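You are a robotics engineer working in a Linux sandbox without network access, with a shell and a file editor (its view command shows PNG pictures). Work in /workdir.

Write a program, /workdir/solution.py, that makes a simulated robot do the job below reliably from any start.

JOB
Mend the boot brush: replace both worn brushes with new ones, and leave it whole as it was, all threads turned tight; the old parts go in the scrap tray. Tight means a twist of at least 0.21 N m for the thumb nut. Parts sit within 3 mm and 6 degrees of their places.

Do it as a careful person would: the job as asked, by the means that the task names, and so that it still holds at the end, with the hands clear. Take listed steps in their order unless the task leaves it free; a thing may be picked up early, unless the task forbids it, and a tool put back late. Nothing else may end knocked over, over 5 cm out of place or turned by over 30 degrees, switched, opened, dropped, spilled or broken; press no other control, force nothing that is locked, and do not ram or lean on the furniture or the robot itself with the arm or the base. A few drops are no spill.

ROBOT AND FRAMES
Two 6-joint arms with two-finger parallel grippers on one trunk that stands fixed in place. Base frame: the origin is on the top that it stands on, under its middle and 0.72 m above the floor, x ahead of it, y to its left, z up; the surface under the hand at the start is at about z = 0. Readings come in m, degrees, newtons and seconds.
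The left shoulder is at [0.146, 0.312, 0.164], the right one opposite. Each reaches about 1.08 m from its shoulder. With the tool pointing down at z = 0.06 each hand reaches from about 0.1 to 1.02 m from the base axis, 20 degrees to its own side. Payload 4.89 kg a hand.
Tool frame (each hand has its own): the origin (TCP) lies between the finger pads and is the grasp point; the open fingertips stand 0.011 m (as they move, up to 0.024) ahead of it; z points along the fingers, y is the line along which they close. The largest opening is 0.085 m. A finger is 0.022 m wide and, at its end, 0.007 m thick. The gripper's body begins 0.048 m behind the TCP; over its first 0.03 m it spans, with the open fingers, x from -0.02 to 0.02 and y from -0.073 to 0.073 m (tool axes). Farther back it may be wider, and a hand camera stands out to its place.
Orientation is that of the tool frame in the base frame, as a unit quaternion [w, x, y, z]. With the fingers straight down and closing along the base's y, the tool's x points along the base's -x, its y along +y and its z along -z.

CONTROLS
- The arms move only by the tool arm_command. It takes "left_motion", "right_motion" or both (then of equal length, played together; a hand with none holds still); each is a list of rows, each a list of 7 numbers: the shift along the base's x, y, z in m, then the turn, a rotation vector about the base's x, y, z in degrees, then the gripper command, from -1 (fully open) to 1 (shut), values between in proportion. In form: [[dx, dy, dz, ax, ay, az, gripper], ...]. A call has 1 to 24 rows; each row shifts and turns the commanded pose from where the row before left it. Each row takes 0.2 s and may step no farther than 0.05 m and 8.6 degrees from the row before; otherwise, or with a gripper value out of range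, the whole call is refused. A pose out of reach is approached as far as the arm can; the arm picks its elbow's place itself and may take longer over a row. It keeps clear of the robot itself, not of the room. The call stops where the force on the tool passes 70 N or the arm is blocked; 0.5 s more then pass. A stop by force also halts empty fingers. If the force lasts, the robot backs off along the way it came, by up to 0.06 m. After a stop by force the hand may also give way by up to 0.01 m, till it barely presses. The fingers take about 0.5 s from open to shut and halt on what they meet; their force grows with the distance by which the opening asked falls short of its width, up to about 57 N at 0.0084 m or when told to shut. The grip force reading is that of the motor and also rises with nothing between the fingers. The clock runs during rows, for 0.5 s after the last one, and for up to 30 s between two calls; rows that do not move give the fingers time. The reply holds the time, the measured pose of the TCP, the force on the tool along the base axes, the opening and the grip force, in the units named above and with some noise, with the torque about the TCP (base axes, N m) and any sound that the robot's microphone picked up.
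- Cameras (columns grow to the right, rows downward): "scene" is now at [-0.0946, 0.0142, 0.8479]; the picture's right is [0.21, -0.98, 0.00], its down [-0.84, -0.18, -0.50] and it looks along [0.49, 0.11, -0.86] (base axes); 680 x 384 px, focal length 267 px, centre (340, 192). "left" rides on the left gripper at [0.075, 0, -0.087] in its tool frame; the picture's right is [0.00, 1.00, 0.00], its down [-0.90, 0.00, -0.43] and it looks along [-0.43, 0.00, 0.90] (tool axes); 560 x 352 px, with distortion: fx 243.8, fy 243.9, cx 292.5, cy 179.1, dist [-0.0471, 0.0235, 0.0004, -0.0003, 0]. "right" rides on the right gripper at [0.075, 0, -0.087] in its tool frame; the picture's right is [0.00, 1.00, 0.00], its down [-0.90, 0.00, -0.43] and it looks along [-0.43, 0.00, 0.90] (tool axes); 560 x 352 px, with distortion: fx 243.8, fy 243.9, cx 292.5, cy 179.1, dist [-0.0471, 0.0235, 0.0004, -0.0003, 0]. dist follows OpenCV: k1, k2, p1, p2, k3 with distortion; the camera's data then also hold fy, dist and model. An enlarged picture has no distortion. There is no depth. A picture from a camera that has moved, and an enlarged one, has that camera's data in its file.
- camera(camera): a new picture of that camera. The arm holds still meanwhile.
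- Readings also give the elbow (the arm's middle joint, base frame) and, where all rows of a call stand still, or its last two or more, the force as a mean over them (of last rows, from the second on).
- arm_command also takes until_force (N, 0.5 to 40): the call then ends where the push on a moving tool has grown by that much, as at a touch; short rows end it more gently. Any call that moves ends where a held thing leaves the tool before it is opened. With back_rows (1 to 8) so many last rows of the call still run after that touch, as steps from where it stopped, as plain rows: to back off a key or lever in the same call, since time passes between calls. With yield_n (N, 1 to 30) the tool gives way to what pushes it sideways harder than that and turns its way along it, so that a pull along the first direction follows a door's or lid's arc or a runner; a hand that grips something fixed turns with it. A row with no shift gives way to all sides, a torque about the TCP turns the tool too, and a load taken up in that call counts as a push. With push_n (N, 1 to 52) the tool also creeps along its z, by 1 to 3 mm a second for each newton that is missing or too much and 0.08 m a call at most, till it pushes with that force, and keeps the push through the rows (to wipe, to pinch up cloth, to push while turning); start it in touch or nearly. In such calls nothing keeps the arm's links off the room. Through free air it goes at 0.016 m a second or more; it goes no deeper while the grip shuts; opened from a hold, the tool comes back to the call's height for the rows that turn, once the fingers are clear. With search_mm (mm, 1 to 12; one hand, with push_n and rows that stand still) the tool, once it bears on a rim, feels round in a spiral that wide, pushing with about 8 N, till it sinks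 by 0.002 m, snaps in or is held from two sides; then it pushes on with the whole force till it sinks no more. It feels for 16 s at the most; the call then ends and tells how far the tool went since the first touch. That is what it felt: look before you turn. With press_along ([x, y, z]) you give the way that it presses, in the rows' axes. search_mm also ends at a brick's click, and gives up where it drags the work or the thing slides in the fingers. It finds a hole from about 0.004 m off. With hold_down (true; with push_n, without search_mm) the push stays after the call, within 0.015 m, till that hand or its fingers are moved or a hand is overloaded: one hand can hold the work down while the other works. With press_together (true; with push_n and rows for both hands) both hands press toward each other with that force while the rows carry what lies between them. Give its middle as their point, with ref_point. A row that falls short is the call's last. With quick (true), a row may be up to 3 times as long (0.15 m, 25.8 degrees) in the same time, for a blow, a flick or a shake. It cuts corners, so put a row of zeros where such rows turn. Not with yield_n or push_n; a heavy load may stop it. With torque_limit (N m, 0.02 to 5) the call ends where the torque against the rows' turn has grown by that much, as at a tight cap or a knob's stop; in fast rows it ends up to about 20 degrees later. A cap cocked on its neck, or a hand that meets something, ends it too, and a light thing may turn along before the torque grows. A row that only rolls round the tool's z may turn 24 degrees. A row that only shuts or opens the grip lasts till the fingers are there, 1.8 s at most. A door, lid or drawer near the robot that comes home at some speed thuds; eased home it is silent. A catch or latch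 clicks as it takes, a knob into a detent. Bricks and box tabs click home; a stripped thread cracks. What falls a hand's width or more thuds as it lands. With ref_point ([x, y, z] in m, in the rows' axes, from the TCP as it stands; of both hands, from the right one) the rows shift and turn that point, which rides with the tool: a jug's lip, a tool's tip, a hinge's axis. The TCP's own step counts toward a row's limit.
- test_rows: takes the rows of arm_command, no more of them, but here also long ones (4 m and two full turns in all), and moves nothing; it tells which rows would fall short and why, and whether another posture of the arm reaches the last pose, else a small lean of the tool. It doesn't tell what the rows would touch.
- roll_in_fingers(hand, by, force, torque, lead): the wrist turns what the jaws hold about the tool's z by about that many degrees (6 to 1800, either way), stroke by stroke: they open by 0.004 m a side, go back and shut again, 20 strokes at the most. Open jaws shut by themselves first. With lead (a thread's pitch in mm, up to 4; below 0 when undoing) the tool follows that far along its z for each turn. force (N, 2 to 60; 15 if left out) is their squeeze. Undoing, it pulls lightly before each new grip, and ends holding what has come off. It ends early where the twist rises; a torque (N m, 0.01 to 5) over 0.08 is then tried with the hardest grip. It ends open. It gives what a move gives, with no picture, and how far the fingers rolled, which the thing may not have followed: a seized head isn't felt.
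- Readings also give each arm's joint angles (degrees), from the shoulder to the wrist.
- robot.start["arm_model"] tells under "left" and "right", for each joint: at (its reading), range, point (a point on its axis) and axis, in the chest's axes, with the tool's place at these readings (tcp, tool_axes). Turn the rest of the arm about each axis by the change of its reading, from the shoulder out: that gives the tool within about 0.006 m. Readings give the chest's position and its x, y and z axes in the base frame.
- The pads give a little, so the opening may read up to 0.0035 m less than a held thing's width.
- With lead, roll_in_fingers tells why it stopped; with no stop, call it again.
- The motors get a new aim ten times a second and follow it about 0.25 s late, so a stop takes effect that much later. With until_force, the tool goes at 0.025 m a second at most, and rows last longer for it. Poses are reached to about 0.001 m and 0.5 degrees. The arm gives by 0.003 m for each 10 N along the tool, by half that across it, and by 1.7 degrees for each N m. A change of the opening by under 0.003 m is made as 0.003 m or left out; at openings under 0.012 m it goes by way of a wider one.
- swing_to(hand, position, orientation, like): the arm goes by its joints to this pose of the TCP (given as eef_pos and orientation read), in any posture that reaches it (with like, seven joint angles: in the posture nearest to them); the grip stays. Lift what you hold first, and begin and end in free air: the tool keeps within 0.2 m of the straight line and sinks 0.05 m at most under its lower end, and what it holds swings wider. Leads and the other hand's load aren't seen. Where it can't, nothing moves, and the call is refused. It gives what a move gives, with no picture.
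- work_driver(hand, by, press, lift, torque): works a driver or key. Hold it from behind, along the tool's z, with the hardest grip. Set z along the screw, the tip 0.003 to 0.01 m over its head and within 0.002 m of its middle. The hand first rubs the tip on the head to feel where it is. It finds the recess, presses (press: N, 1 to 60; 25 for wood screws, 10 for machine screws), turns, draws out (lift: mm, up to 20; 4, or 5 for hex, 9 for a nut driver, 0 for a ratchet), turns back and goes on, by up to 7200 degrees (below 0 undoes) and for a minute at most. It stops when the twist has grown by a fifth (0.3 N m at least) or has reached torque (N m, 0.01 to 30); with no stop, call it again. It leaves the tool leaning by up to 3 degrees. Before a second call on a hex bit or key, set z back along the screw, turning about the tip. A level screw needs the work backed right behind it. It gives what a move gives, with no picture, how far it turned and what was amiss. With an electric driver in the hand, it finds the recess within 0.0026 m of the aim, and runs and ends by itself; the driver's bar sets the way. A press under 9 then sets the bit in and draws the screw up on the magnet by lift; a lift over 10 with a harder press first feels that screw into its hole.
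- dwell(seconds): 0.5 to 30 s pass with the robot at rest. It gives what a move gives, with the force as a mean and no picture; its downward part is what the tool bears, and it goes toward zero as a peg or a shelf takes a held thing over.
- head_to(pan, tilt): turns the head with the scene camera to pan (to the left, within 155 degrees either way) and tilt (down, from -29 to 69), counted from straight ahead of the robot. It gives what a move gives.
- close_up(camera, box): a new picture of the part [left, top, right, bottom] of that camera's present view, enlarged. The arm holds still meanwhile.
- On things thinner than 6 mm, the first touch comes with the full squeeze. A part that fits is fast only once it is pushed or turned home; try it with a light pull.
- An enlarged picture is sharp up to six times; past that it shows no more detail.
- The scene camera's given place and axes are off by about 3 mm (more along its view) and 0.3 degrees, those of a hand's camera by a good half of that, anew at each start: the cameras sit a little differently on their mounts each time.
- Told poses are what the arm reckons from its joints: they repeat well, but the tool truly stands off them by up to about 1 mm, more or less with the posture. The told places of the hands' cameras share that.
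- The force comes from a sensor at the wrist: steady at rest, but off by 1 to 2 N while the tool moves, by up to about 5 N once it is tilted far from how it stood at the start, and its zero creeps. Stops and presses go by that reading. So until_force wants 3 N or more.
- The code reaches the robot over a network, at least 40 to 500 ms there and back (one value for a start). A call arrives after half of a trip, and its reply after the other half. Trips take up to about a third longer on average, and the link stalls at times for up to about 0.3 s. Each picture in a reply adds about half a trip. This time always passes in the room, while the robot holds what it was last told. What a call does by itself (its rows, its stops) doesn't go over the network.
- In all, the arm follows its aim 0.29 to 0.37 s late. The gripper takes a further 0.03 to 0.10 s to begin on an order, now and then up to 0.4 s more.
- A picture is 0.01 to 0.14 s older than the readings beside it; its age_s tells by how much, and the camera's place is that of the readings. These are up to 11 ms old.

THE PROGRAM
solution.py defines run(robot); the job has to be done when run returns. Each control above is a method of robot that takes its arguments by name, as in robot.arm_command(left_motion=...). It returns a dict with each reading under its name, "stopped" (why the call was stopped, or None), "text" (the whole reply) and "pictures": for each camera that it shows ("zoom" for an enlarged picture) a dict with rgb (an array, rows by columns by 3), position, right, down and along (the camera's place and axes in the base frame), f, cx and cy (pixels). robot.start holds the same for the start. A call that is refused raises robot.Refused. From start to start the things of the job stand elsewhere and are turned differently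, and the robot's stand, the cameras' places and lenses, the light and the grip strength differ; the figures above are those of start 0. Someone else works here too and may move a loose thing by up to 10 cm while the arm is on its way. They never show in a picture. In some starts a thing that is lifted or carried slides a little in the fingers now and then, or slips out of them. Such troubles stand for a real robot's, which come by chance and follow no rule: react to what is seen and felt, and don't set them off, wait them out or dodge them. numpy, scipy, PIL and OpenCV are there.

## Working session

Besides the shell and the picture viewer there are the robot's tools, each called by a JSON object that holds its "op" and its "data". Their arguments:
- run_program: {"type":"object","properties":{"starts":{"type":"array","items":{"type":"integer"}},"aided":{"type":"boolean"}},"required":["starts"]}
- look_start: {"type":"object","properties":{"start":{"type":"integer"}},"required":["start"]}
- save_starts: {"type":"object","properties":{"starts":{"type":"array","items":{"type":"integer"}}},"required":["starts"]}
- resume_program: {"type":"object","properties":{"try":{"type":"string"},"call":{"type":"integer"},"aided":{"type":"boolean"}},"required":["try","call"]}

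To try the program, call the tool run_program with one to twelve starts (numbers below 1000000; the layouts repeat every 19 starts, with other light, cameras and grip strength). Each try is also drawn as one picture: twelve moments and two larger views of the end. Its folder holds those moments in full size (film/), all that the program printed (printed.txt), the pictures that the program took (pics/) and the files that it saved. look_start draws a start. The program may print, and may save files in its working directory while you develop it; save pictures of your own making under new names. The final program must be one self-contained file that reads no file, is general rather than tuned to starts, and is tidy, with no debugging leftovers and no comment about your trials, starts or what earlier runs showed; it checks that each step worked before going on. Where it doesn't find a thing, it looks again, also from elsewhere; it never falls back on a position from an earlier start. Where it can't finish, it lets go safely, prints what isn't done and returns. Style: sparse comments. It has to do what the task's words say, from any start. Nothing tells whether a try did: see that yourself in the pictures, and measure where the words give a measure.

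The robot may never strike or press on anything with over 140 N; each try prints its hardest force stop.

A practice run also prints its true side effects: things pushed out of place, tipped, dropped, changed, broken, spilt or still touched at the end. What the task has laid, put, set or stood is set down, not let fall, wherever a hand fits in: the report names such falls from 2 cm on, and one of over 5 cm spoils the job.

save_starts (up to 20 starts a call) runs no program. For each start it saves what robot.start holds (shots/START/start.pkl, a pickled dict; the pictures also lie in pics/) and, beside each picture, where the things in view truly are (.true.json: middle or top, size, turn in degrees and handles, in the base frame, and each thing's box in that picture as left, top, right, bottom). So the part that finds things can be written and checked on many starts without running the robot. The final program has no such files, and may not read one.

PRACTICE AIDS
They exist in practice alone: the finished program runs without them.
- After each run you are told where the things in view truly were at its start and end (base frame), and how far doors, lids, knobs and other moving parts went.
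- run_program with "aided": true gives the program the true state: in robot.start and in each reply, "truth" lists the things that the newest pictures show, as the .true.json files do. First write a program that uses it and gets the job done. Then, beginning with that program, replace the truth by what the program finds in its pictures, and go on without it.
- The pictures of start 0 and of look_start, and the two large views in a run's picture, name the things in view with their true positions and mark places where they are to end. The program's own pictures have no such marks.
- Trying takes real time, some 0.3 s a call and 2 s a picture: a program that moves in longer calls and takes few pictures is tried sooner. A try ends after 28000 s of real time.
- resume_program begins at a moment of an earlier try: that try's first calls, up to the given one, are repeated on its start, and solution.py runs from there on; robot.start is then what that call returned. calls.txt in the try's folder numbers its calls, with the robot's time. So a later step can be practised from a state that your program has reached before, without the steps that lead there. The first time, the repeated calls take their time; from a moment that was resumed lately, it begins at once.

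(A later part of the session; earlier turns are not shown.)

```bash
cd /workdir && ls dev runs && wc -l dev/part1.py dev/part2.py && cat dev/part1.py
```

```text
dev:
base.py
build.sh
harness.py
lg
lib.py
mock.py
mont.py
mounts.pkl
part1.py
part2.py
rv.py
sl
stats.py
t1.py
t10.py
t11.py
t2.py
t3.py
t4.py
t5.py
t6.py
t7.py
t8.py
t9.py
tv.py
x1.py
x2.py
x3.py

runs:
002_start1
003_start0
004_start0
005_start0
006_start0
007_start0
008_start1
008_start10
008_start11
008_start12
008_start15
008_start16
008_start2
008_start3
008_start4
008_start6
008_start7
008_start8
009_start13
009_start14
009_start5
009_start9
010_start17
010_start18
011_start0
011_start13
011_start16
011_start5
012_start0
012_start13
012_start16
012_start5
013_start0
014_start0
014_start13
014_start16
014_start5
015_start20
015_start21
015_start22
015_start23
016_start24
016_start25
016_start26
016_start27
  461 dev/part1.py
  806 dev/part2.py
 1267 total
import copy
from contextlib import suppress
from dataclasses import dataclass
from functools import lru_cache, partial
from itertools import combinations, product

import cv2
import numpy as np
from scipy.optimize import least_squares
from scipy.spatial.transform import Rotation

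MM = 0.001
RNG = np.random.default_rng(0)
inv, norm = np.linalg.inv, np.linalg.norm


# ---------------------------------------------------------------- poses (4 x 4)

def placed(position, rotation):
    result = np.eye(4)
    result[:3, :3], result[:3, 3] = rotation.as_matrix(), position
    return result


def pose(position=(0, 0, 0), roll=0.0, pitch=0.0, yaw=0.0):
    return placed(position, Rotation.from_euler("xyz", [roll, pitch, yaw], degrees=True))


def poses(steps):
    result = np.tile(np.eye(4), (len(steps), 1, 1))
    result[:, :3, :3] = Rotation.from_euler("xyz", steps[:, 3:], degrees=True).as_matrix()
    result[:, :3, 3] = steps[:, :3]
    return result


def carried(where, points):
    return np.asarray(points) @ where[:3, :3].T + where[:3, 3]


def yaw_of(where):
    return np.degrees(np.arctan2(-where[0, 1], where[1, 1]))


def raised(where, height):
    return pose([0, 0, height]) @ where


def turn_between(start, goal):
    return Rotation.from_matrix(goal[:3, :3] @ start[:3, :3].T).as_rotvec(degrees=True)


def gap(one, other):
    """The distance and the angle between two poses."""
    return norm(one[:3, 3] - other[:3, 3]), norm(turn_between(one, other))


# ---------------------------------------------------------------- shapes

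# Hue (degrees), saturation, value and roughness of each kind of surface.
LOOKS = {
    "green": ((95, 155), (0.3, 0.7), (0.15, 1), (0, 1)),
    "red": ((-15, 12), (0.6, 1), (0.1, 1), (0, 1)),
    "wood": ((20, 34), (0.42, 0.72), (0.3, 1), (0, 1)),
    "brass": ((30, 62), (0.62, 1), (0.3, 1), (0, 1)),
    "old wood": ((20, 38), (0.28, 0.55), (0.15, 0.75), (0, 0.6)),
    "grey": ((18, 45), (0.12, 0.5), (0.08, 0.6), (0.55, 1)),
    "bed": ((10, 30), (0.3, 0.85), (0, 0.4), (0.45, 1)),
    "steel": ((-60, 300), (0, 0.33), (0.3, 1), (0, 1)),
    "rim": ((-60, 300), (0, 0.28), (0.3, 1), (0, 1)),
    "mat": ((35, 220), (0, 0.3), (0.05, 0.6), (0, 0.4)),
}


def rectangle(x0, x1, y0, y1):
    return np.array([[x0, y0], [x1, y0], [x1, y1], [x0, y1]]) * MM


def polygon(radius, sides, centre=(0, 0)):
    angles = np.arange(sides) * 2 * np.pi / sides
    return (np.c_[np.cos(angles), np.sin(angles)] * radius + centre) * MM


def along(start, end, step):
    count = max(1, round(norm(end - start) / step))
    return start + np.outer((np.arange(count) + 0.5) / count, end - start)


class Shape:
    """A part as boxes, with sample points on its edges and its faces. Sizes are given in mm."""

    def __init__(self, step):
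        self.step = step * MM
        self.boxes = np.zeros((0, 2, 3))
        self.edges = np.zeros((0, 4, 3))  # point, direction, normals of the two faces
        self.faces = np.zeros((0, 2, 3))  # point, normal
        self.looks = np.zeros(0, int)

    def line(self, start, end, normal, other):
        rows = [[point, (end - start) / norm(end - start), normal, other] for point in along(start, end, self.step)]
        self.edges = np.concatenate([self.edges, rows])

    def ring(self, outline, z, up=1, wall=True):
        for a, b in zip(outline, np.roll(outline, -1, 0)):
            side = np.r_[b[1] - a[1], a[0] - b[0], 0] / norm(b - a)
            self.line(np.r_[a, z * MM], np.r_[b, z * MM], [0, 0, up], side if wall else [0, 0, up])
        return self

    def paint(self, points, normal, look):
        self.faces = np.concatenate([self.faces, [[point, normal] for point in points]])
        self.looks = np.r_[self.looks, [list(LOOKS).index(look)] * len(points)]

    def prism(self, outline, z0, z1, look=None, edges=True):
        low, high = np.r_[outline.min(0), z0 * MM], np.r_[outline.max(0), z1 * MM]
        self.boxes = np.concatenate([self.boxes, [[(low + high) / 2, (high - low) / 2]]])
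        sides = [np.r_[b[1] - a[1], a[0] - b[0], 0] / norm(b - a) for a, b in zip(outline, np.roll(outline, -1, 0))]
        if edges:
            self.ring(outline, z1).ring(outline, z0, -1)
            for k in range(4 * (len(outline) == 4)):
                self.line(np.r_[outline[k], z0 * MM], np.r_[outline[k], z1 * MM], sides[k - 1], sides[k])
        if look:
            step = 2.5 * self.step
            if len(outline) == 4:
                flat = [[x, y] for x, in along(low[:1], high[:1], step) for y, in along(low[1:2], high[1:2], step)]
            else:
                flat = outline.mean(0) * 0.35 + outline * 0.65
            self.paint([[x, y, z1 * MM] for x, y in flat], [0, 0, 1], look)
            self.paint([[x, y, z0 * MM] for x, y in flat], [0, 0, -1], look)
            for a, b, side in zip(outline, np.roll(outline, -1, 0), sides):
                self.paint([[x, y, (z0 + z1) / 2 * MM] for x, y in along(a, b, step)], side, look)
        return self

    def hole(self, centre, radius, z, points=16):
        outline = polygon(radius, points, centre)
        return self.ring(outline, z, 1, False).ring(outline, -z, -1, False)

    def add(self, other, where):
        turn, shift = where[:3, :3].T, where[:3, 3]
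        edges, faces = other.edges @ turn, other.faces @ turn
        edges[:, 0] += shift
        faces[:, 0] += shift
        boxes = np.stack([other.boxes[:, 0] @ turn + shift, other.boxes[:, 1] @ abs(turn)], 1)
        self.boxes, self.edges = np.concatenate([self.boxes, boxes]), np.concatenate([self.edges, edges])
        self.faces, self.looks = np.concatenate([self.faces, faces]), np.r_[self.looks, other.looks]
        return self

    def corners(self):
        return self.boxes[:, None, 0] + self.boxes[:, None, 1] * list(product((-1, 1), repeat=3))

    def points(self):
        return np.concatenate([*self.corners(), self.edges[::2, 0], self.faces[:, 0]])

    def distance(self, points):
        """From points in the shape's own axes to its nearest box; below 0 inside."""
        gap = abs(points[..., None, :] - self.boxes[:, 0]) - self.boxes[:, 1]
        return (norm(np.maximum(gap, 0), axis=-1) + np.minimum(gap.max(-1), 0)).min(-1)

    def hides(self, points, eye):
        """Whether one of the boxes lies between each point and the eye."""
        ray = (eye - points)[:, None] + 1e-9
        half = self.boxes[:, 1] - 0.5 * MM
        t0, t1 = ((self.boxes[:, 0] + sign * half - points[:, None]) / ray for sign in (-1, 1))
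        enter, leave = np.minimum(t0, t1).max(-1), np.maximum(t0, t1).min(-1)
        return ((enter < leave) & (leave > 0) & (enter < 1)).any(-1)

    def exposed(self):
        """Leaves out the samples where two of the boxes join."""
        point, _, one, other = self.edges.transpose(1, 0, 2)
        outside = [self.distance(point + (a * one + b * other) * MM) > 0 for a, b in ((1, -0.3), (-0.3, 1))]
        self.edges = self.edges[outside[0] & outside[1]]
        keep = self.distance(self.faces[:, 0] + self.faces[:, 1] * 2 * MM) > 0
        self.faces, self.looks = self.faces[keep], self.looks[keep]
        return self


# The sizes of the product's parts.
STUDS = np.array([[-58, -96], [58, -96], [58, 96], [-58, 96]])
WALL_TOP, STUD_TOP = 48, 107


def nut_shape():
    shape = Shape(2).prism(polygon(15, 12), -3.2, 7.2, "brass")
    shape.boxes[0] = [[0, 0, 0], [14.5 * MM, 14.5 * MM, 8 * MM]]
    shape.ring(polygon(14.2, 12), 8, 1, False).ring(polygon(14.2, 12), -4, -1, False).ring(polygon(9, 24), -8, -1, False)
    return shape.hole((0, 0), 5, 8, 24)


def brush_shape(wood, bristles):
    shape = Shape(5).prism(rectangle(-85, 85, -28, 0), -17, 17, wood)
    shape.prism(rectangle(-80, 80, 0, 28), -14, 14, bristles, edges=False)
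    return shape.hole((-58, -14), 5, 17).hole((58, -14), 5, 17)


def clamp_shape():
    shape = Shape(7).prism(rectangle(85, 99, -110, 110), -6, 6, "green")
    for y in (-96, 96):
        shape.prism(rectangle(-85, 85, y - 14, y + 14), -6, 6, "green").hole((-58, y), 5.2, 6).hole((58, y), 5.2, 6)
    return shape.exposed()


def stud_shape():
    shape = Shape(1).ring(polygon(3, 24), 0, 1, False).ring(polygon(4, 24), -2.3, 1, False)
    return shape.prism(polygon(2.8, 8), WALL_TOP - STUD_TOP, -3, edges=False)


def frame_shape():
    shape = Shape(8).prism(rectangle(-100, 100, -118, 118), 0, 10)
    shape.prism(rectangle(-90, 90, -64, 64), 10, 40, "bed", edges=False)
    for y in (-95, 95):
        shape.prism(rectangle(-90, 90, y - 15, y + 15), 10, WALL_TOP, "green")
    for stud in STUDS:
        shape.prism(polygon(4, 8, stud), WALL_TOP, STUD_TOP, edges=False)
    return shape


def tray_shape():
    shape = Shape(8).prism(rectangle(-115, 115, -90, 90), 0, 4, "steel", edges=False)
    for wall in ((-115, -112, -90, 90), (112, 115, -90, 90), (-115, 115, -90, -87), (-115, 115, 87, 90)):
        shape.prism(rectangle(*wall), 4, 26, edges=False)
    shape.paint([[x * MM, y * MM, 26 * MM] for x in (-112, 112) for y in range(-70, 71, 10)], [0, 0, 1], "rim")
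    return shape.ring(rectangle(-116, 116, -91, 91), 26, 1, False).ring(rectangle(-112.5, 112.5, -87, 87), 26, 1, False)


NUT, CLAMP, STUD, FRAME, TRAY = nut_shape(), clamp_shape(), stud_shape(), frame_shape(), tray_shape()
BOARD = Shape(20).prism(rectangle(-134, 134, -464, 464), -1, 0, "mat")
NEW_BRUSH, WORN_BRUSH = brush_shape("wood", "red"), brush_shape("old wood", "grey")


# ---------------------------------------------------------------- pictures

BINS = 8
SPREADS = (4.0, 1.5)


def sample(image, spots):
    spots = spots.astype(np.float32)
    return cv2.remap(image, spots[..., 0], spots[..., 1], cv2.INTER_LINEAR, borderMode=cv2.BORDER_REPLICATE)


def told_pose(picture):
    return placed(picture["position"], Rotation.from_matrix(np.c_[picture["right"], picture["down"], picture["along"]]))


class View:
    """A picture without distortion, the camera's pose, and maps of its edges and surfaces."""

    def __init__(self, picture, where, blockers=()):
        self.pose = where
        self.f, self.centre = picture["f"], np.array([picture["cx"], picture["cy"]])
        rgb = np.ascontiguousarray(picture["rgb"], np.uint8)
        if picture.get("dist") is not None:
            lens = np.array([[self.f, 0, self.centre[0]], [0, picture.get("fy", self.f), self.centre[1]], [0, 0, 1]])
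            ideal = np.array([[self.f, 0, self.centre[0]], [0, self.f, self.centre[1]], [0, 0, 1]])
            rgb = cv2.undistort(rgb, lens, np.array(picture["dist"], float), None, ideal)
        self.rgb = rgb
        self.size = np.array(rgb.shape[1::-1])
        self.free = np.pad(~self.outline(blockers)[3:-3, 3:-3], 3)
        self.tone = cv2.GaussianBlur(np.log(rgb.astype(np.float32) + 25), (0, 0), 0.8)
        self.make_maps()

    def make_maps(self):
        gx, gy = (cv2.Sobel(self.tone, cv2.CV_32F, *order, scale=1 / 8) for order in ((1, 0), (0, 1)))
        xx, xy, yy = (gx * gx).mean(2), (gx * gy).mean(2), (gy * gy).mean(2)
        strength = np.tanh(np.sqrt(xx + yy) / 0.05)
        angle = np.arctan2(2 * xy, xx - yy) / 2
        layers = [strength * np.cos(angle - k * np.pi / BINS) ** 16 for k in range(BINS)]
        self.edge_maps = []
        for spread in SPREADS:
            kernel = cv2.getStructuringElement(cv2.MORPH_ELLIPSE, (2 * int(spread * 0.7) + 1,) * 2)
            wide = [cv2.GaussianBlur(cv2.dilate(layer.astype(np.float32), kernel), (0, 0), spread * 0.6) for layer in layers]
            self.edge_maps.append(np.stack([layer - 0.7 * cv2.blur(layer, (31, 31)) for layer in wide]))
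        hsv = cv2.cvtColor(cv2.GaussianBlur(self.rgb.astype(np.float32) / 255, (0, 0), 1.2), cv2.COLOR_RGB2HSV)
        traits = ((hsv[..., 0] + 60) % 360 - 60, hsv[..., 1], hsv[..., 2], cv2.medianBlur(strength.astype(np.float32), 5))
        self.look_maps = np.stack([
            np.prod([np.clip(1 - np.maximum(low - trait, trait - high) / soft, 0, 1)
                     for trait, (low, high), soft in zip(traits, ranges, (7, 0.1, 0.12, 0.3))], 0)
            for ranges in LOOKS.values()])

    def outline(self, hulls):
        mask = np.zeros(self.rgb.shape[:2], np.uint8)
        for points in hulls:
            spots, depth = self.project(points)
            if (depth > 0.01).sum() > 2:
                cv2.fillConvexPoly(mask, cv2.convexHull(spots[depth > 0.01].astype(np.int32)), 1)
        return mask > 0

    def without(self, hulls):
        """A copy in which nothing can be found where these other things show."""
        other, keep = copy.copy(self), ~self.outline(hulls)
        other.edge_maps, other.look_maps = [maps * keep for maps in self.edge_maps], self.look_maps * keep
        return other

    def project(self, points):
        local = carried(inv(self.pose), points)
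        return self.f * local[..., :2] / np.maximum(local[..., 2:], 1e-3) + self.centre, local[..., 2]

    def pixels(self, local):
        """Whole pixels of points in the camera's axes, and whether these are in free view."""
        depth = np.maximum(local[:, 2], 1e-3)
        u = np.clip(self.f * local[:, 0] / depth + self.centre[0] + 0.5, 0, self.size[0] - 1).astype(np.int32)
        v = np.clip(self.f * local[:, 1] / depth + self.centre[1] + 0.5, 0, self.size[1] - 1).astype(np.int32)
        return u, v, self.free[v, u]

    def agreement(self, edges, faces, looks, trials, level):
        """For each trial pose, the summed evidence and the count of the samples in view: edges, then each look."""
        local = (inv(self.pose) @ trials).astype(np.float32)
        turn, shift = local[:, :3, :3], local[:, :3, 3:]
        eye = -(turn * shift).sum(1)
        edges, faces = edges.astype(np.float32), faces.astype(np.float32)

        def facing(points, normals):
            return eye @ normals.T > (points * normals).sum(1)

        at, way = turn @ edges[:, 0].T + shift, turn @ edges[:, 1].T
        u, v, seen = self.pixels(at)
        seen &= facing(edges[:, 0], edges[:, 2]) | facing(edges[:, 0], edges[:, 3])
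        angle = np.arctan2(way[:, 1] * at[:, 2] - at[:, 1] * way[:, 2], way[:, 0] * at[:, 2] - at[:, 0] * way[:, 2])
        bins = np.rint(angle * (BINS / np.pi) + BINS / 2).astype(np.int32) % BINS
        evidence, count = (self.edge_maps[level][bins, v, u] * seen).sum(1), seen.sum(1)
        u, v, seen = self.pixels(turn @ faces[:, 0].T + shift)
        seen &= facing(faces[:, 0], faces[:, 1])
        kinds = (looks[:, None] == np.unique(looks)).astype(np.float32)
        return np.array([np.c_[evidence, self.look_maps[looks, v, u] * seen @ kinds], np.c_[count, seen @ kinds]])

    def match_edges(self, shape, where, reach):
        """Pairs the shape's visible edge samples with the picture's edges up to reach pixels away."""
        eye = carried(inv(where), self.pose[:3, 3])
        point, way, one, other = shape.edges.transpose(1, 0, 2)
        sight = (eye - point) / norm(eye - point, axis=1)[:, None]
        u, v, seen = self.pixels(carried(inv(self.pose) @ where, point)[:, :, None])
        seen = seen[:, 0] & (np.maximum((sight * one).sum(1), (sight * other).sum(1)) > 0.1)
        if len(shape.boxes) > 1:
            seen &= ~shape.hides(point, eye)
        point, way = point[seen], way[seen]
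        if not len(point):
            return point, np.zeros((0, 2)), np.zeros((0, 2)), np.zeros(0)
        spot = self.project(carried(where, point))[0]
        tangent = self.project(carried(where, point + 1e-4 * way))[0] - spot
        tangent /= norm(tangent, axis=1)[:, None] + 1e-12
        normal = tangent[:, ::-1] * [1, -1]
        offsets = np.arange(-reach - 1, reach + 1.01, 0.5)
        line = spot[:, None] + offsets[:, None] * normal[:, None]
        profile = sum(sample(self.tone, line + side * tangent[:, None]) for side in (-1, 0, 1)) / 3
        slope = norm(profile[:, 2:] - profile[:, :-2], axis=2) / np.sqrt(3)
        before, middle, after = slope[:, :-2], slope[:, 1:-1], slope[:, 2:]
        offsets = offsets[2:-2]
        peaks = np.tanh(middle / 0.06) * (middle >= before) * (middle > after) * (middle > 0.008)
        best = (peaks * np.exp(-(offsets / reach) ** 2)).argmax(1)
        pick = np.arange(len(best)), best
        fine = 0.25 * (before[pick] - after[pick]) / np.minimum(before[pick] - 2 * middle[pick] + after[pick], -1e-9)
        found = spot + (offsets[best] + np.clip(fine, -0.25, 0.25))[:, None] * normal
        return point, found, normal, np.sqrt(peaks[pick])


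class Fit:
    """The pose of a shape that best explains some views, within limits (mm, degrees) about a guess."""

    NUDGE = np.array([1e-5] * 3 + [1e-2] * 3)

    def __init__(self, shape, views, guess, limits, seeds=2000, pivot=None, clearance=None):
        self.shape, self.views, self.clearance = shape, views, clearance
        self.pivot = pose(guess[:3, 3]) if pivot is None else pivot
        self.base = inv(self.pivot) @ guess
        self.limits = np.maximum(np.array(limits) * [MM, MM, MM, 1, 1, 1], 1e-9)
        finalists = [self.refine(step) for step in self.search(seeds)]
        self.value, self.edge, self.look, self.pose = max(finalists, key=lambda entry: entry[0])

    def place(self, steps):
        return self.pivot @ poses(steps.reshape(-1, 6)) @ self.base

    def evidence(self, steps, level, budget):
        """How well the edges and the surfaces agree with each trial."""
        shape, trials = self.shape, self.place(steps)
        edges, faces = (slice(None, None, max(1, len(points) // budget) | 1) for points in (shape.edges, shape.faces))
        edges, looks, faces = shape.edges[edges], shape.looks[faces], shape.faces[faces]
        sums, counts = np.concatenate([sum(view.agreement(edges, faces, looks, trials[k:k + 2000], level) for view in self.views)
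                                       for k in range(0, len(trials), 2000)], 1)
        edge = sums[:, 0] / np.maximum(counts[:, 0], 0.4 * len(edges))
        if not len(faces):
            return edge, np.ones(len(trials))
        kinds = (sums[:, 1:] + 0.3) / (counts[:, 1:] + 1)
        return edge, (kinds.mean(1) + kinds.min(1)) / 2

    def buried(self, steps):
        """Whether each trial puts the shape inside another thing."""
        if self.clearance is None:
            return 0
        trials, (middle, half) = self.place(steps), self.shape.boxes.transpose(1, 0, 2)
        cores = np.r_[middle - half * [0.55, 0, 0], middle + half * [0.55, 0, 0]]
        return (self.clearance(cores @ trials[:, :3, :3].transpose(0, 2, 1) + trials[:, None, :3, 3]) < 0).any(1)

    def score(self, steps, level, budget):
        edge, look = self.evidence(steps, level, budget)
        return 2 * edge + look - 3 * self.buried(steps)

    def strides(self, steps):
        """For each trial, a basis of changes that move its outline by about a pixel."""
        points = self.shape.edges[::len(self.shape.edges) // 20, 0]
        trials = self.place(steps[:, None] + np.r_[np.zeros((1, 6)), np.diag(self.NUDGE)])
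        points = points @ trials[:, :3, :3].transpose(0, 2, 1) + trials[:, None, :3, 3]
        spots = np.concatenate([view.project(points)[0] for view in self.views], 1).reshape(len(steps), 7, -1)
        slopes = (spots[:, 1:] - spots[:, :1]) * (self.limits / self.NUDGE)[:, None]
        metric = slopes @ slopes.transpose(0, 2, 1) / spots.shape[2] * 2 + 64 * np.eye(6)
        return inv(np.linalg.cholesky(metric)) * self.limits

    def search(self, seeds):
        steps = np.r_[np.zeros((1, 6)), RNG.uniform(-1, 1, (seeds, 6)) * self.limits]
        scores = self.score(steps, 0, 70)
        for keep, jump, level in ((150, 6, 0), (100, 5, 0), (60, 4, 0), (40, 3, 0), (30, 3, 1), (20, 2, 1), (12, 1, 1)):
            parents, count = steps[np.argsort(-scores)[:keep]], 1800 // keep
            changes = RNG.normal(size=(keep, count, 6)) * RNG.uniform(0, jump, (keep, count, 1))
            changes[:, 0] = 0
            broods = np.clip(parents[:, None] + changes @ self.strides(parents), -1.3 * self.limits, 1.3 * self.limits)
            scores = self.score(broods, level, 150).reshape(keep, count)
            steps, scores = broods[np.arange(keep), scores.argmax(1)], scores.max(1)
        return steps[np.argsort(-scores)[:5]]

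    def misses(self, pairs, step):
        where = self.place(step)[0]
        return np.concatenate([((view.project(carried(where, point))[0] - found) * normal).sum(1)
                               for view, (point, found, normal, _) in zip(self.views, pairs)])

    def refine(self, step):
        for reach in (3, 2.5, 2, 2, 1.5):
            pairs = [view.match_edges(self.shape, self.place(step)[0], reach) for view in self.views]
            strength = np.concatenate([pair[3] for pair in pairs])
            miss = self.misses(pairs, step)
            slopes = np.stack([self.misses(pairs, step + d) - miss for d in np.diag(self.NUDGE)], 1) * self.limits / self.NUDGE
            change = np.zeros(6)
            for _ in range(3):
                weight = strength / (1 + ((miss + slopes @ change) / (0.3 * reach)) ** 2)
                normal = slopes.T * weight @ slopes + 4 * np.eye(6)
                change = -np.linalg.solve(normal, slopes.T @ (weight * miss) + 4 * step / self.limits)
            step = step + change * self.limits
        matched = strength * np.exp(-self.misses(pairs, step) ** 2)
        edge = matched.sum() / max(len(matched), 0.3 * len(self.shape.edges))
        look = self.evidence(step, 1, 1000)[1][0]
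        return edge + 0.5 * look - np.sum(self.buried(step)), edge, look, self.place(step)[0]


def camera_drift(tools, views, eye):
    """How the camera's told place is shifted against the arm's own readings, from views at several turns of the wrist."""
    terms = np.concatenate([np.c_[tool[:2, :2], np.eye(2)] for tool in tools])
    gaps = np.concatenate([(view.pose - tool @ eye)[:2, 3] for tool, view in zip(tools, views)])
    return np.r_[np.linalg.solve(terms.T @ terms + 0.05 * np.eye(4), terms.T @ gaps)[2:], 0]


def camera_mount(views, fits, height):
    """The camera's true pose against its told one, from views of one nut whose height is about known."""
    seen = [carried(inv(view.pose), fit.pose[:3, 3]) for view, fit in zip(views, fits)]

    def misses(values):
        mount = poses(values[None, :6] * [MM, MM, MM, 1, 1, 1])[0]
        result = [values[:6] / [2, 2, 3, 0.25, 0.25, 0.25], [(values[8] - height / MM) / 0.5]]
        for view, point in zip(views, seen):
            miss = (carried(inv(view.pose @ mount), values[6:] * MM) - point) / MM
            depth = miss @ point / norm(point)
            result += [(miss - depth * point / norm(point)) / 0.1, [depth / 0.5]]
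        return np.concatenate(result)

    best = least_squares(misses, np.r_[np.zeros(6), fits[0].pose[:3, 3] / MM], loss="soft_l1")
    return poses(best.x[None, :6] * [MM, MM, MM, 1, 1, 1])[0]
```

```bash
cd /workdir && sed -n 1,520p dev/part2.py
```

```text
# ---------------------------------------------------------------- the arm

DOWN = pose(pitch=180)
WIDEST, SHUT = 0.085, 0.0
WRIST_RANGE = 168


class Trouble(Exception):
    """A step has gone wrong."""


@lru_cache
def hand_hulls(opening):
    """The fingers, their links and the palm, in the tool's axes."""
    half = opening / 2 / MM
    tip = np.interp(opening, [0.014, 0.03, 0.045, 0.06, 0.085], [24.6, 23.8, 21.8, 19, 11])
    pad = [(half, tip + 1), (half + 9, tip + 1), (half + 16, tip - 40), (half, tip - 40)]
    link = [(half - 1, tip - 36), (half + 17, tip - 36), (half + 31, tip - 44), (half / 2 + 48, -60), (0.7 * half, -60)]
    hulls = [[[x, side * y, z] for x in (-12, 12) for y, z in outline] for side in (-1, 1) for outline in (pad, link)]
    return [np.array(hull) * MM for hull in hulls + [list(product((-20, 20), (-45, 45), (-54, -75)))]]


@lru_cache
def hand_points(opening):
    camera, wrist = product((50, 95), (-25, 25), (-70, -110)), product((-45, 45), (-45, 45), (-90, -300))
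    hulls = hand_hulls(opening) + [np.array(list(corners)) * MM for corners in (camera, wrist)]
    between = [a + (b - a) * share for hull in hulls for a, b in combinations(hull, 2) for share in (1 / 3, 2 / 3)]
    return np.concatenate(hulls + [between])


class Arm:
    """The left arm. Its aim is the commanded pose, from which the rows of a call count."""

    def __init__(self, robot):
        self.robot, self.state = robot, dict(robot.start)
        self.aim, self.asked = self.pose, WIDEST
        model = robot.start["arm_model"]["left"]
        points = np.array(model["point"])
        self.foot = (points[0] + robot.start["chest position"])[:2]
        self.offset = (points[0] - points[5]) @ model["axis"][1]
        self.length = (model["tcp"] - points[5]) @ -np.array(model["axis"][6])

    @property
    def pose(self):
        return placed(self.state["left_eef_pos"], Rotation.from_quat(np.roll(self.state["left_orientation"], -1)))

    @property
    def opening(self):
        return self.state["left_opening"]

    @property
    def wrist(self):
        return self.state["left_joint angles"][-1]

    def swivel(self, position, axis):
        """The first joint's angle, and the wrist's distance from that joint."""
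        dx, dy = (position - self.length * axis)[:2] - self.foot
        radius = np.hypot(dx, dy)
        return -np.degrees(np.arctan2(dy, dx) + np.arcsin(min(1, self.offset / radius))), radius

    def split(self, where):
        """A tool pose as its position, its lean from straight down, and the wrist's angle."""
        position, axis = where[:3, 3], where[:3, 2]
        lean = np.cross([0, 0, -1], axis)
        lean *= np.arctan2(norm(lean), -axis[2]) / (norm(lean) + 1e-12)
        yaw = yaw_of(placed(position, Rotation.from_rotvec(-lean)) @ where)
        return np.r_[position, lean, (yaw + self.swivel(position, axis)[0] + 180) % 360 - 180]

    def join(self, values):
        position, lean = values[:3], Rotation.from_rotvec(values[3:6])
        yaw = values[6] - self.swivel(position, lean.apply([0, 0, -1]))[0]
        return placed(position, lean) @ pose(yaw=yaw) @ DOWN

    def reaches(self, where):
        """A steep lean goes only to the right, where the forearm stays high."""
        x, y, z = where[:3, 2]
        leans_well = z < -0.7 or (z < -0.45 and y > 0 and abs(x) < 0.2)
        return leans_well and 0.17 < self.swivel(where[:3, 3], where[:3, 2])[1] < 0.95 and abs(self.split(where)[6]) < WRIST_RANGE

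    def track(self, start, goal, step):
        """Poses from start to goal, a row apart, turning the way that the wrist can."""
        count = 1
        while True:
            track = [self.join(values) for values in np.linspace(self.split(start), self.split(goal), count + 1)]
            excess = np.max([np.divide(gap(a, b), (step, 8)) for a, b in zip(track, track[1:])])
            if excess <= 1:
                return track
            count = int(np.ceil(count * excess))

    def play(self, rows, **guard):
        """Runs the rows and tells whether they ran to their end."""
        rows = [[*map(float, row), 1 - 2 * self.asked / WIDEST] for row in rows]
        for first in range(0, len(rows), 24):
            self.state.update(self.robot.arm_command(left_motion=rows[first:first + 24], **guard))
            if self.state["stopped"] or "out of reach" in self.state["text"]:
                self.aim = self.pose
                return False
        return True

    def slide(self, goal, step, **guard):
        track = self.track(self.aim, goal, step)
        self.aim = goal
        return self.play([[*(b - a)[:3, 3], *turn_between(a, b)] for a, b in zip(track, track[1:])], **guard)

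    def go(self, goal):
        if not self.slide(goal, 0.04) or gap(self.pose, goal)[0] > 0.01:
            self.aim = self.pose
            raise Trouble("a move was cut short")
        self.aim = self.join(0.8 * self.split(goal) + 0.2 * self.split(self.pose))

    def feel(self, goal, force, step=0.004):
        """Moves until a touch; gives the distance that was left."""
        start, way = self.aim, (goal - self.aim)[:3, 3]
        if self.slide(goal, step, until_force=force):
            return 0.0
        left = (goal - self.pose)[:3, 3] @ way / norm(way)
        self.aim = self.join(self.split(goal) + (self.split(start) - self.split(goal)) * left / norm(way))
        return left

    def settle(self):
        self.state.update(self.robot.dwell(seconds=0.5))

    def grip(self, opening):
        self.asked = opening
        self.play([np.zeros(6)])

    def nudge(self, rise):
        self.aim = raised(self.aim, rise)
        self.play([[0, 0, rise, 0, 0, 0], np.zeros(6), np.zeros(6)])

    def roll(self, degrees, opening, rise=0.0, rate=23.5, **guard):
        """Sets the fingers, rises or sinks, and turns about the tool's axis, anticlockwise from above."""
        self.asked, count = opening, int(np.ceil(abs(degrees) / rate))
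        turns = [[0, 0, 0, *(self.pose[:3, 2] * -degrees / count)] for _ in range(count)]
        self.aim = raised(self.aim, rise) @ pose(yaw=-degrees)
        return self.play([np.zeros(6), [0, 0, rise, 0, 0, 0]] + turns, **guard)

    def park_other(self):
        """Takes the right hand up and out to its own side."""
        start, spot = np.array(self.state["right_eef_pos"]), np.array([0.14, -0.9, 0.5])
        for shift in ((spot - start) * [0, 0, 1], (spot - start) * [1, 1, 0]):
            count = int(norm(shift) / 0.04) + 1
            for first in range(0, count, 24):
                self.robot.arm_command(right_motion=[[*map(float, shift / count), 0, 0, 0, -1]] * min(24, count - first))


# ---------------------------------------------------------------- the things

@dataclass
class Kind:
    shape: Shape
    sure: float  # the least value of a fit that counts as a find
    twins: tuple = ()  # turns that leave the part looking the same
    grasps: tuple = ()  # cost, width between the jaws, and the tool's pose in the part's axes
    rests: tuple = ()  # the ways in which it can lie, the right one first
    tilts: tuple = ()  # ways to set it down that bring it nearer to the right one

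    @property
    def half_height(self):
        return self.rests[0][2, 3]


def grasp(point, yaw, rise, lean=0):
    return pose(point, pitch=lean, yaw=yaw) @ pose([0, 0, rise]) @ DOWN


NUT_WIDTH = 0.0285


def nut_kind():
    twins, flat = [pose(yaw=yaw) for yaw in range(0, 360, 30)], pose(yaw=15)
    grasps = [(cost, NUT_WIDTH, twin @ grasp([0, 0, 0], 15, rise, lean)) for twin in twins
              for cost, rise, lean in ((0, 0.019, 0), (10, 0.021, 90), (12, 0.021, -90), (20, 0.021, 150))]
    on_edge = pose([0, 0, 0.0145], pitch=90) @ flat
    rests = [pose([0, 0, 0.008]), pose([0, 0, 0.008], pitch=180), on_edge]
    return Kind(NUT, 0.75, twins, grasps, rests, [pose([0, 0, 0.0135], pitch=50) @ flat, on_edge])


def brush_kind(shape):
    twins, places = [pose(), pose(pitch=180)], (0, -0.02, 0.02, -0.04, 0.04)
    grasps = [(abs(x) * 50, 0.056, twin @ grasp([x, 0, 0], yaw, 0.013)) for twin in twins for yaw in (0, 180) for x in places]
    grasps += [(15 + abs(x) * 50, width, pose(roll=roll) @ grasp([x, 0, 0], yaw, 0.028))
               for roll, width in ((90, 0.034), (-90, 0.028)) for yaw in (0, 180) for x in places]
    rests = [pose([0, 0, 0.017]), pose([0, 0, 0.028], roll=90), pose([0, 0, 0.028], roll=-90)]
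    return Kind(shape, 0.8, twins, grasps, rests, [pose([0, 0, 0.029], roll=roll) for roll in (32, -32)])


def clamp_kind():
    grasps = [(2 * (yaw == 0), 0.028, grasp([0.023, y, 0], yaw, 0.018)) for y in (-0.096, 0.096) for yaw in (0, 180)]
    return Kind(CLAMP, 0.8, [pose()], grasps, [pose([0, 0, 0.006])])


NUT_KIND, CLAMP_KIND, NEW_KIND, WORN_KIND = nut_kind(), clamp_kind(), brush_kind(NEW_BRUSH), brush_kind(WORN_BRUSH)

MAT_TOP, THREAD = 0.009, 1.25 * MM
BRUSH_SEATS = [pose([0, -0.082, 0.065]), pose([0, 0.082, 0.065], yaw=180)]
CLAMP_SEAT = pose([0, 0, 0.088])
NUT_SEATS = [pose(np.r_[stud, 102] * MM) for stud in STUDS]


def berth_shape():
    """The room left to whatever stands behind the mat."""
    shape = Shape(1)
    for distance, height in ((150, 25), (190, 110), (230, 280)):
        shape.prism(rectangle(distance, 500, -470, 470), 0, height, edges=False)
    return shape


BERTH = berth_shape()


class Thing:
    def __init__(self, name, kind, seat=None, mounted=False):
        self.name, self.kind, self.shape = name, kind, kind.shape
        self.seat, self.mounted = seat, mounted
        self.pose = None

    def hulls(self):
        return list(carried(self.pose, self.shape.corners()))


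# ---------------------------------------------------------------- the job

HOVER = 0.045
SNUG, TIGHT = 0.1, 0.38  # N m


class Job:
    def __init__(self, robot):
        self.robot, self.arm = robot, Arm(robot)
        self.lens = robot.start["pictures"]["left"]
        self.eye, self.drift, self.mount = inv(self.arm.pose) @ told_pose(self.lens), pose(), pose()
        self.mat, self.frame = Thing("mat", Kind(BOARD, 0.7)), Thing("frame", Kind(FRAME, 0.6))
        self.tray = Thing("scrap tray", Kind(TRAY, 0.75))
        self.nuts = [Thing("thumb nut", NUT_KIND, seat, True) for seat in NUT_SEATS]
        self.clamp = Thing("clamp", CLAMP_KIND, CLAMP_SEAT, True)
        self.worn = [Thing("worn brush", WORN_KIND, seat, True) for seat in BRUSH_SEATS]
        self.new = [Thing("new brush", NEW_KIND, seat) for seat in BRUSH_SEATS]
        self.parts = [self.clamp] + self.worn + self.new + self.nuts
        self.load, self.hold = None, None
        self.left_to_do = []

    # ---- looking

    def view(self, centre=None, span=None, hidden=()):
        """A picture by the hand's camera; with a centre, enlarged to that span round it."""
        if centre is None:
            picture = self.robot.camera(camera="left")["pictures"]["left"]
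        else:
            local, size = carried(inv(self.arm.pose @ self.eye), centre), np.array(self.lens["rgb"].shape[1::-1])
            half = np.clip(self.lens["f"] * span / 2 / abs(local[2]), 28, 150) * np.array([1.6, 1])
            middle = np.clip(self.lens["f"] * local[:2] / local[2] + [self.lens["cx"], self.lens["cy"]], half, size - half)
            picture = self.robot.close_up(camera="left", box=[*map(int, np.r_[middle - half, middle + half])])["pictures"]["zoom"]
        hand = [carried(self.arm.pose, hull) for hull in hand_hulls(round(self.arm.opening, 3))]
        where = inv(self.drift) @ told_pose(picture) @ self.mount
        return View(picture, where, hand + [hull for thing in hidden for hull in thing.hulls()])

    def view_of(self, part, where, span=0.06):
        return self.view(where[:3, 3], span) if part.kind is NUT_KIND else self.view()

    def stand_over(self, x, y, z):
        """Brings the camera to this place, looking down."""
        tool = pose(pitch=15) @ DOWN
        self.travel(pose(np.clip([x, y, z], [0.3, -0.24, 0.28], [0.46, 0.7, 0.5]) - (tool @ self.eye)[:3, 3]) @ tool)
        if self.arm.asked < WIDEST:
            self.arm.grip(WIDEST)

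    def look_down(self, x, y, z):
        self.stand_over(x, y, z)
        return self.view()

    def notice(self, thing, views, guess, limits, seeds=2000, **options):
        """Takes over the thing's pose from the views if it shows there."""
        fit = Fit(thing.shape, views, guess, limits, seeds, **options)
        if fit.value >= thing.kind.sure:
            thing.pose = fit.pose
        return fit.value >= thing.kind.sure

    def observe(self, part):
        views = [self.view_of(part, part.pose)]
        if part.kind is NUT_KIND:
            return self.notice(part, views, part.pose, [15, 15, 9, 1, 1, 15])
        if part.mounted:
            return self.notice(part, views, part.pose, [20, 20, 8, 6, 6, 15])
        return self.notice(part, views, part.pose, [100, 100, 6, 6, 6, 25], 20000, clearance=partial(self.clearance, skip=part))

    def assembly(self):
        shape = Shape(8).add(FRAME, pose())
        for part in [self.clamp] + self.worn + self.new:
            if part.mounted:
                shape.add(part.shape, part.seat)
        return shape.exposed()

    def move_frame(self, where):
        for part in self.parts:
            if part.mounted:
                part.pose = where @ (part.seat if self.frame.pose is None else inv(self.frame.pose) @ part.pose)
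        self.frame.pose = where

    def find_frame(self, views):
        known = self.frame.pose is not None
        guess, limits = (self.frame.pose, [120, 120, 0, 0, 0, 45]) if known else (self.mat.pose, [150, 450, 0, 0, 0, 180])
        fit = Fit(self.assembly(), views, guess, limits, 30000)
        unmoved = known and np.less(gap(fit.pose, self.frame.pose), (0.006, 2)).all()
        if not unmoved and fit.value >= self.frame.kind.sure:
            self.move_frame(fit.pose)
        return unmoved or fit.value >= self.frame.kind.sure

    def find_tray(self, views):
        rims = [carried(self.mat.pose, np.c_[rectangle(x - 8, x + 8, -470, 470), np.zeros(4)]) for x in (-138, 138)]
        views = [view.without(rims + self.frame.hulls()) for view in views]
        return self.notice(self.tray, views, self.mat.pose, [150, 500, 0, 0, 0, 90], 30000)

    def find_new_brushes(self, views):
        hidden = self.frame.hulls()
        for brush in self.new:
            guess = raised(self.mat.pose, brush.kind.half_height)
            if not self.notice(brush, [view.without(hidden) for view in views], guess, [180, 600, 5, 6, 6, 180], 45000):
                return False
            hidden += brush.hulls()
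        return True

    def survey(self):
        for x, y, z in ((0.36, 0.14, 0.5), (0.41, 0.2, 0.47), (0.33, 0.08, 0.43)):
            views = [self.look_down(x, y + side, z) for side in (0.26, -0.26)]
            if self.mat.pose is None:
                self.notice(self.mat, views, pose([0.37, 0.1, MAT_TOP]), [150, 250, 0, 0, 0, 30], 10000)
            if self.mat.pose is not None and self.find_frame(views) and self.find_tray(views):
                if self.new[1].pose is not None or self.find_new_brushes(views):
                    return
        raise Trouble("the boot brush, the tray and the new brushes aren't all to be seen")

    def identify(self, part, views, middle, reach):
        """The best fit round a place, of all the ways in which the part can lie, on the mat or on other things."""
        guesses = [(pose([*middle[:2], MAT_TOP - 0.003]) @ rest, [*reach[:2], 7, 3, 3, 180]) for rest in part.kind.rests]
        guesses += [(pose(middle - rest[:3, 3]) @ rest, [*reach, 35, 35, 180]) for rest in part.kind.rests]
        fits = [Fit(part.shape, views, *guess, 20000, clearance=partial(self.clearance, skip=part)) for guess in guesses]
        return max(fits, key=lambda fit: fit.value)

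    def search(self, part):
        """Looks for a part from where it was ever farther along the mat, and at each likely place from closer by."""
        fits, (x, y, _) = [], self.mat.pose[:3, 3]
        for station in sorted(y + np.arange(-0.3, 0.51, 0.2), key=lambda station: abs(station - part.pose[1, 3])):
            views = [self.look_down(x + 0.03 * side, station + 0.07 * side, 0.38) for side in (-1, 1)]
            rough = self.identify(part, views, np.array([x, station, 0.07]), (200, 170, 60))
            if rough.value > part.kind.sure - 0.25:
                views, (near_x, near_y, near_z) = [], rough.pose[:3, 3]
                for side in (-1, 1):
                    self.stand_over(near_x - 0.03 * side, max(near_y, -0.2) + 0.06 * side, near_z + 0.27)
                    views.append(self.view_of(part, rough.pose, 0.1))
                fits.append(self.identify(part, views, rough.pose[:3, 3], (25, 25, 25)))
                if fits[-1].value > part.kind.sure + 0.15:
                    break
        best = max(fits, key=lambda fit: fit.value, default=None)
        if best and best.value >= part.kind.sure:
            part.pose = best.pose
            part.mounted = any(np.less(gap(raised(seat, (part.pose - seat)[2, 3]), part.pose), (0.005, 16)).all()
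                               for seat in self.seats(part))

    def locate(self, part):
        x, y, z = part.pose[:3, 3]
        self.stand_over(x, y, min(z, 0.11) + 0.27)
        if not self.observe(part):
            self.search(part)

    def calibrate(self):
        nut, sights = self.nuts[0], []
        self.drift, self.mount = pose(), pose()
        for x, y, wrist in ((0.07, 0, 0), (0.03, 0.08, 0), (0.03, -0.08, 0), (0, 0, 0), (0, 0, 130), (0.07, 0, 160), (0, 0, -130)):
            over = self.arm.join(np.r_[raised(nut.pose, 0.05)[:3, 3], 0, 0, 0, wrist])
            tool = over @ pose([-x, y, 0])
            if self.arm.reaches(tool):
                self.travel(tool)
                self.arm.settle()
                view = self.view_of(nut, nut.pose)
                fit = Fit(NUT, [view], nut.pose, [12, 12, 8, 0, 0, 15])
                if fit.value >= nut.kind.sure:
                    sights.append((self.arm.pose, view, fit))
        if len(sights) < 5:
            raise Trouble("the first thumb nut doesn't show clearly")
        tools, views, fits = zip(*sights)
        self.drift = pose(camera_drift(tools, views, self.eye))
        self.mount = camera_mount(views, fits, MAT_TOP + nut.seat[2, 3])

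    def sight_stud(self, tip, working):
        """Measures a stud's tip from beside the working pose, where the load doesn't hide it."""
        ring = tip + np.c_[polygon(9, 8), np.zeros(8)]
        looks = 0
        for x, y in sorted(product((0, -0.025, -0.05, 0.04), (0, 0.03, -0.03, 0.06, -0.06, 0.08, -0.08)), key=norm):
            tool = pose(tip + [0, 0, 0.15] - (working @ pose([x, y, 0]) @ self.eye)[:3, 3]) @ working
            into_load = inv(tool @ self.hold)
            hidden = self.load.shape.hides(carried(into_load, ring), carried(into_load, (tool @ self.eye)[:3, 3])).any()
            near = self.arm.reaches(tool) and abs(self.arm.split(tool)[6] - self.arm.split(working)[6]) < 90
            if looks < 3 and near and not hidden and self.room(tool) > 0.008:
                looks += 1
                self.travel(tool)
                fit = Fit(STUD, [self.view(tip, 0.035, [self.load])], pose(tip), [6, 6, 0, 0, 0, 0])
                if fit.edge > 0.45:
                    return fit.pose[:3, 3]
        return None

    def sight_studs(self, goal):
        """Corrects the frame's pose by the one or two studs that the load goes on nearest to the hand."""
        working = goal @ inv(self.hold)
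        tips = [tip for tip in carried(self.frame.pose, np.c_[STUDS, [STUD_TOP] * 4] * MM)
                if self.load.shape.distance(carried(inv(goal), tip) * [1, 1, 0]) < 0]
        tips = sorted(tips, key=lambda tip: norm(tip - working[:3, 3]))[:2]
        sightings = [(tip, self.sight_stud(tip, working)) for tip in tips]
        pairs = np.array([(tip, seen) for tip, seen in sightings if seen is not None])
        if not len(pairs):
            raise Trouble("the studs aren't where they were")
        middle = pairs.mean(0)
        before, after = ((pairs - middle)[:, :, :2] @ [1, 1j]).T
        self.move_frame(pose(middle[1], yaw=np.angle(after @ before.conj(), deg=True)) @ pose(-middle[0]) @ self.frame.pose)

    def check_hold(self):
        """Sees how the load lies between the fingers."""
        self.follow()
        views = [self.view_of(self.load, self.load.pose)]
        seen = any(self.notice(self.load, views, self.load.pose, limits, seeds, pivot=self.arm.pose)
                   for limits, seeds in (([12, 1.5, 10, 2, 14, 2], 3000), ([30, 2, 20, 6, 45, 4], 15000)))
        self.hold = inv(self.arm.pose) @ self.load.pose
        return seen

    # ---- moving

    def clearance(self, points, skip=None):
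        """From each point to the nearest thing."""
        things = [thing for thing in [self.frame, self.tray] + self.parts if thing not in (skip, self.load)]
        gaps = [thing.shape.distance(carried(inv(thing.pose), points)) for thing in things if thing.pose is not None]
        return np.min(gaps + [np.ones(points.shape[:-1])], 0)

    def berth(self, points):
        return 1 if self.mat.pose is None else BERTH.distance(carried(inv(self.mat.pose), points)).min()

    def room(self, tool):
        """How far the hand and its load stay from all things, and from any that may have been moved."""
        points = hand_points(round(self.arm.opening, 3))
        points = carried(tool, np.r_[points, carried(self.hold, self.load.shape.points())] if self.load else points)
        return min(self.clearance(points).min(), self.berth(points), points[:, 2].min() - MAT_TOP - 0.032)

    def finger_room(self, part, where, tool, opening):
        """How far the open hand stays from other things at a part in that place, and from the berth."""
        points = np.concatenate([carried(tool @ pose([0, 0, -back]), hand_points(round(opening, 3))) for back in (0, 0.01)])
        ground = min(MAT_TOP, carried(where, part.shape.edges[:, 0])[:, 2].min())
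        return min(self.clearance(points, part).min(), points[:, 2].min() - ground + 0.004), self.berth(points)

    def follow(self):
        if self.load:
            self.load.pose = self.arm.pose @ self.hold
            if self.arm.opening < 0.008:
                part, self.load = self.load, None
                raise Trouble(f"the {part.name} slipped out of the fingers")

    def go(self, tool):
        try:
            self.arm.go(tool)
        finally:
            self.follow()

    def feel(self, tool, force, step=0.004):
        left = self.arm.feel(tool, force, step)
        self.follow()
        return left

    def travel(self, goal):
        """Up, across at the lowest clear height, and down."""
        ends = self.arm.aim, goal
        lowest = np.clip(0.25, *sorted(end[2, 3] for end in ends))
        for height in np.arange(lowest, max(lowest + MM, 0.4), 0.01):
            way = [raised(end, height - end[2, 3]) for end in ends]
            if all(self.room(tool) > 0.016 for tool in self.arm.track(*way, 0.02)):
                break
        for tool in way + [goal]:
            if np.greater(gap(self.arm.aim, tool), (0.002, 1)).any():
                self.go(tool)

    # ---- handling

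    def plan_grasp(self, part, goals, wrist):
        """The tool pose, width and opening that leave most room, and that suit one of the goals if any can."""
        options = []
        for cost, width, grip in part.kind.grasps:
            tool = part.pose @ grip
            if self.arm.reaches(tool):
                cost += abs(self.arm.split(tool)[6] - wrist) / 300 + 10 * abs(tool[2, 1]) + 20 * (not self.suited(goals, inv(grip)))
                for play in (0.007, 0.004):
                    room, berth = self.finger_room(part, part.pose, tool, width + 2 * play)
                    if room > 0:
                        options.append((cost - (min(room, play) + play / 4 + min(berth, 0)) / MM, tool, width, width + 2 * play))
        if not options:
            raise Trouble(f"there is no room to take the {part.name}")
        return min(options, key=lambda option: option[0])[1:]

    def suited(self, goals, hold):
        """The goals that the arm can bring a part to, held like this; those that need least turning first."""
        tools = [(goal, goal @ inv(hold)) for goal in goals]
        costs = [(abs(self.arm.split(tool)[6] - self.arm.wrist), goal) for goal, tool in tools if self.arm.reaches(tool)]
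        return [goal for _, goal in sorted(costs, key=lambda entry: entry[0])]

    def nearest(self, goals):
        goals = self.suited(goals, self.hold)
        if not goals:
            raise Trouble(f"the {self.load.name} can't be turned the right way")
        return goals[0]

    def approach(self, part, goals, wrist):
        """Hovers over the part until a last look shows it under the hand; gives the grasp and its width."""
        for _ in range(4):
            tool, _, opening = self.plan_grasp(part, goals, wrist)
            if abs(self.arm.asked - opening) > MM:
                self.arm.grip(opening)
            self.travel(tool @ pose([0, 0, -HOVER]))
            if not self.observe(part):
                break
            seen, width, needed = self.plan_grasp(part, goals, wrist)
            if needed == opening and np.less(gap(seen, tool), (0.01, 35)).all():
                return seen, width
```

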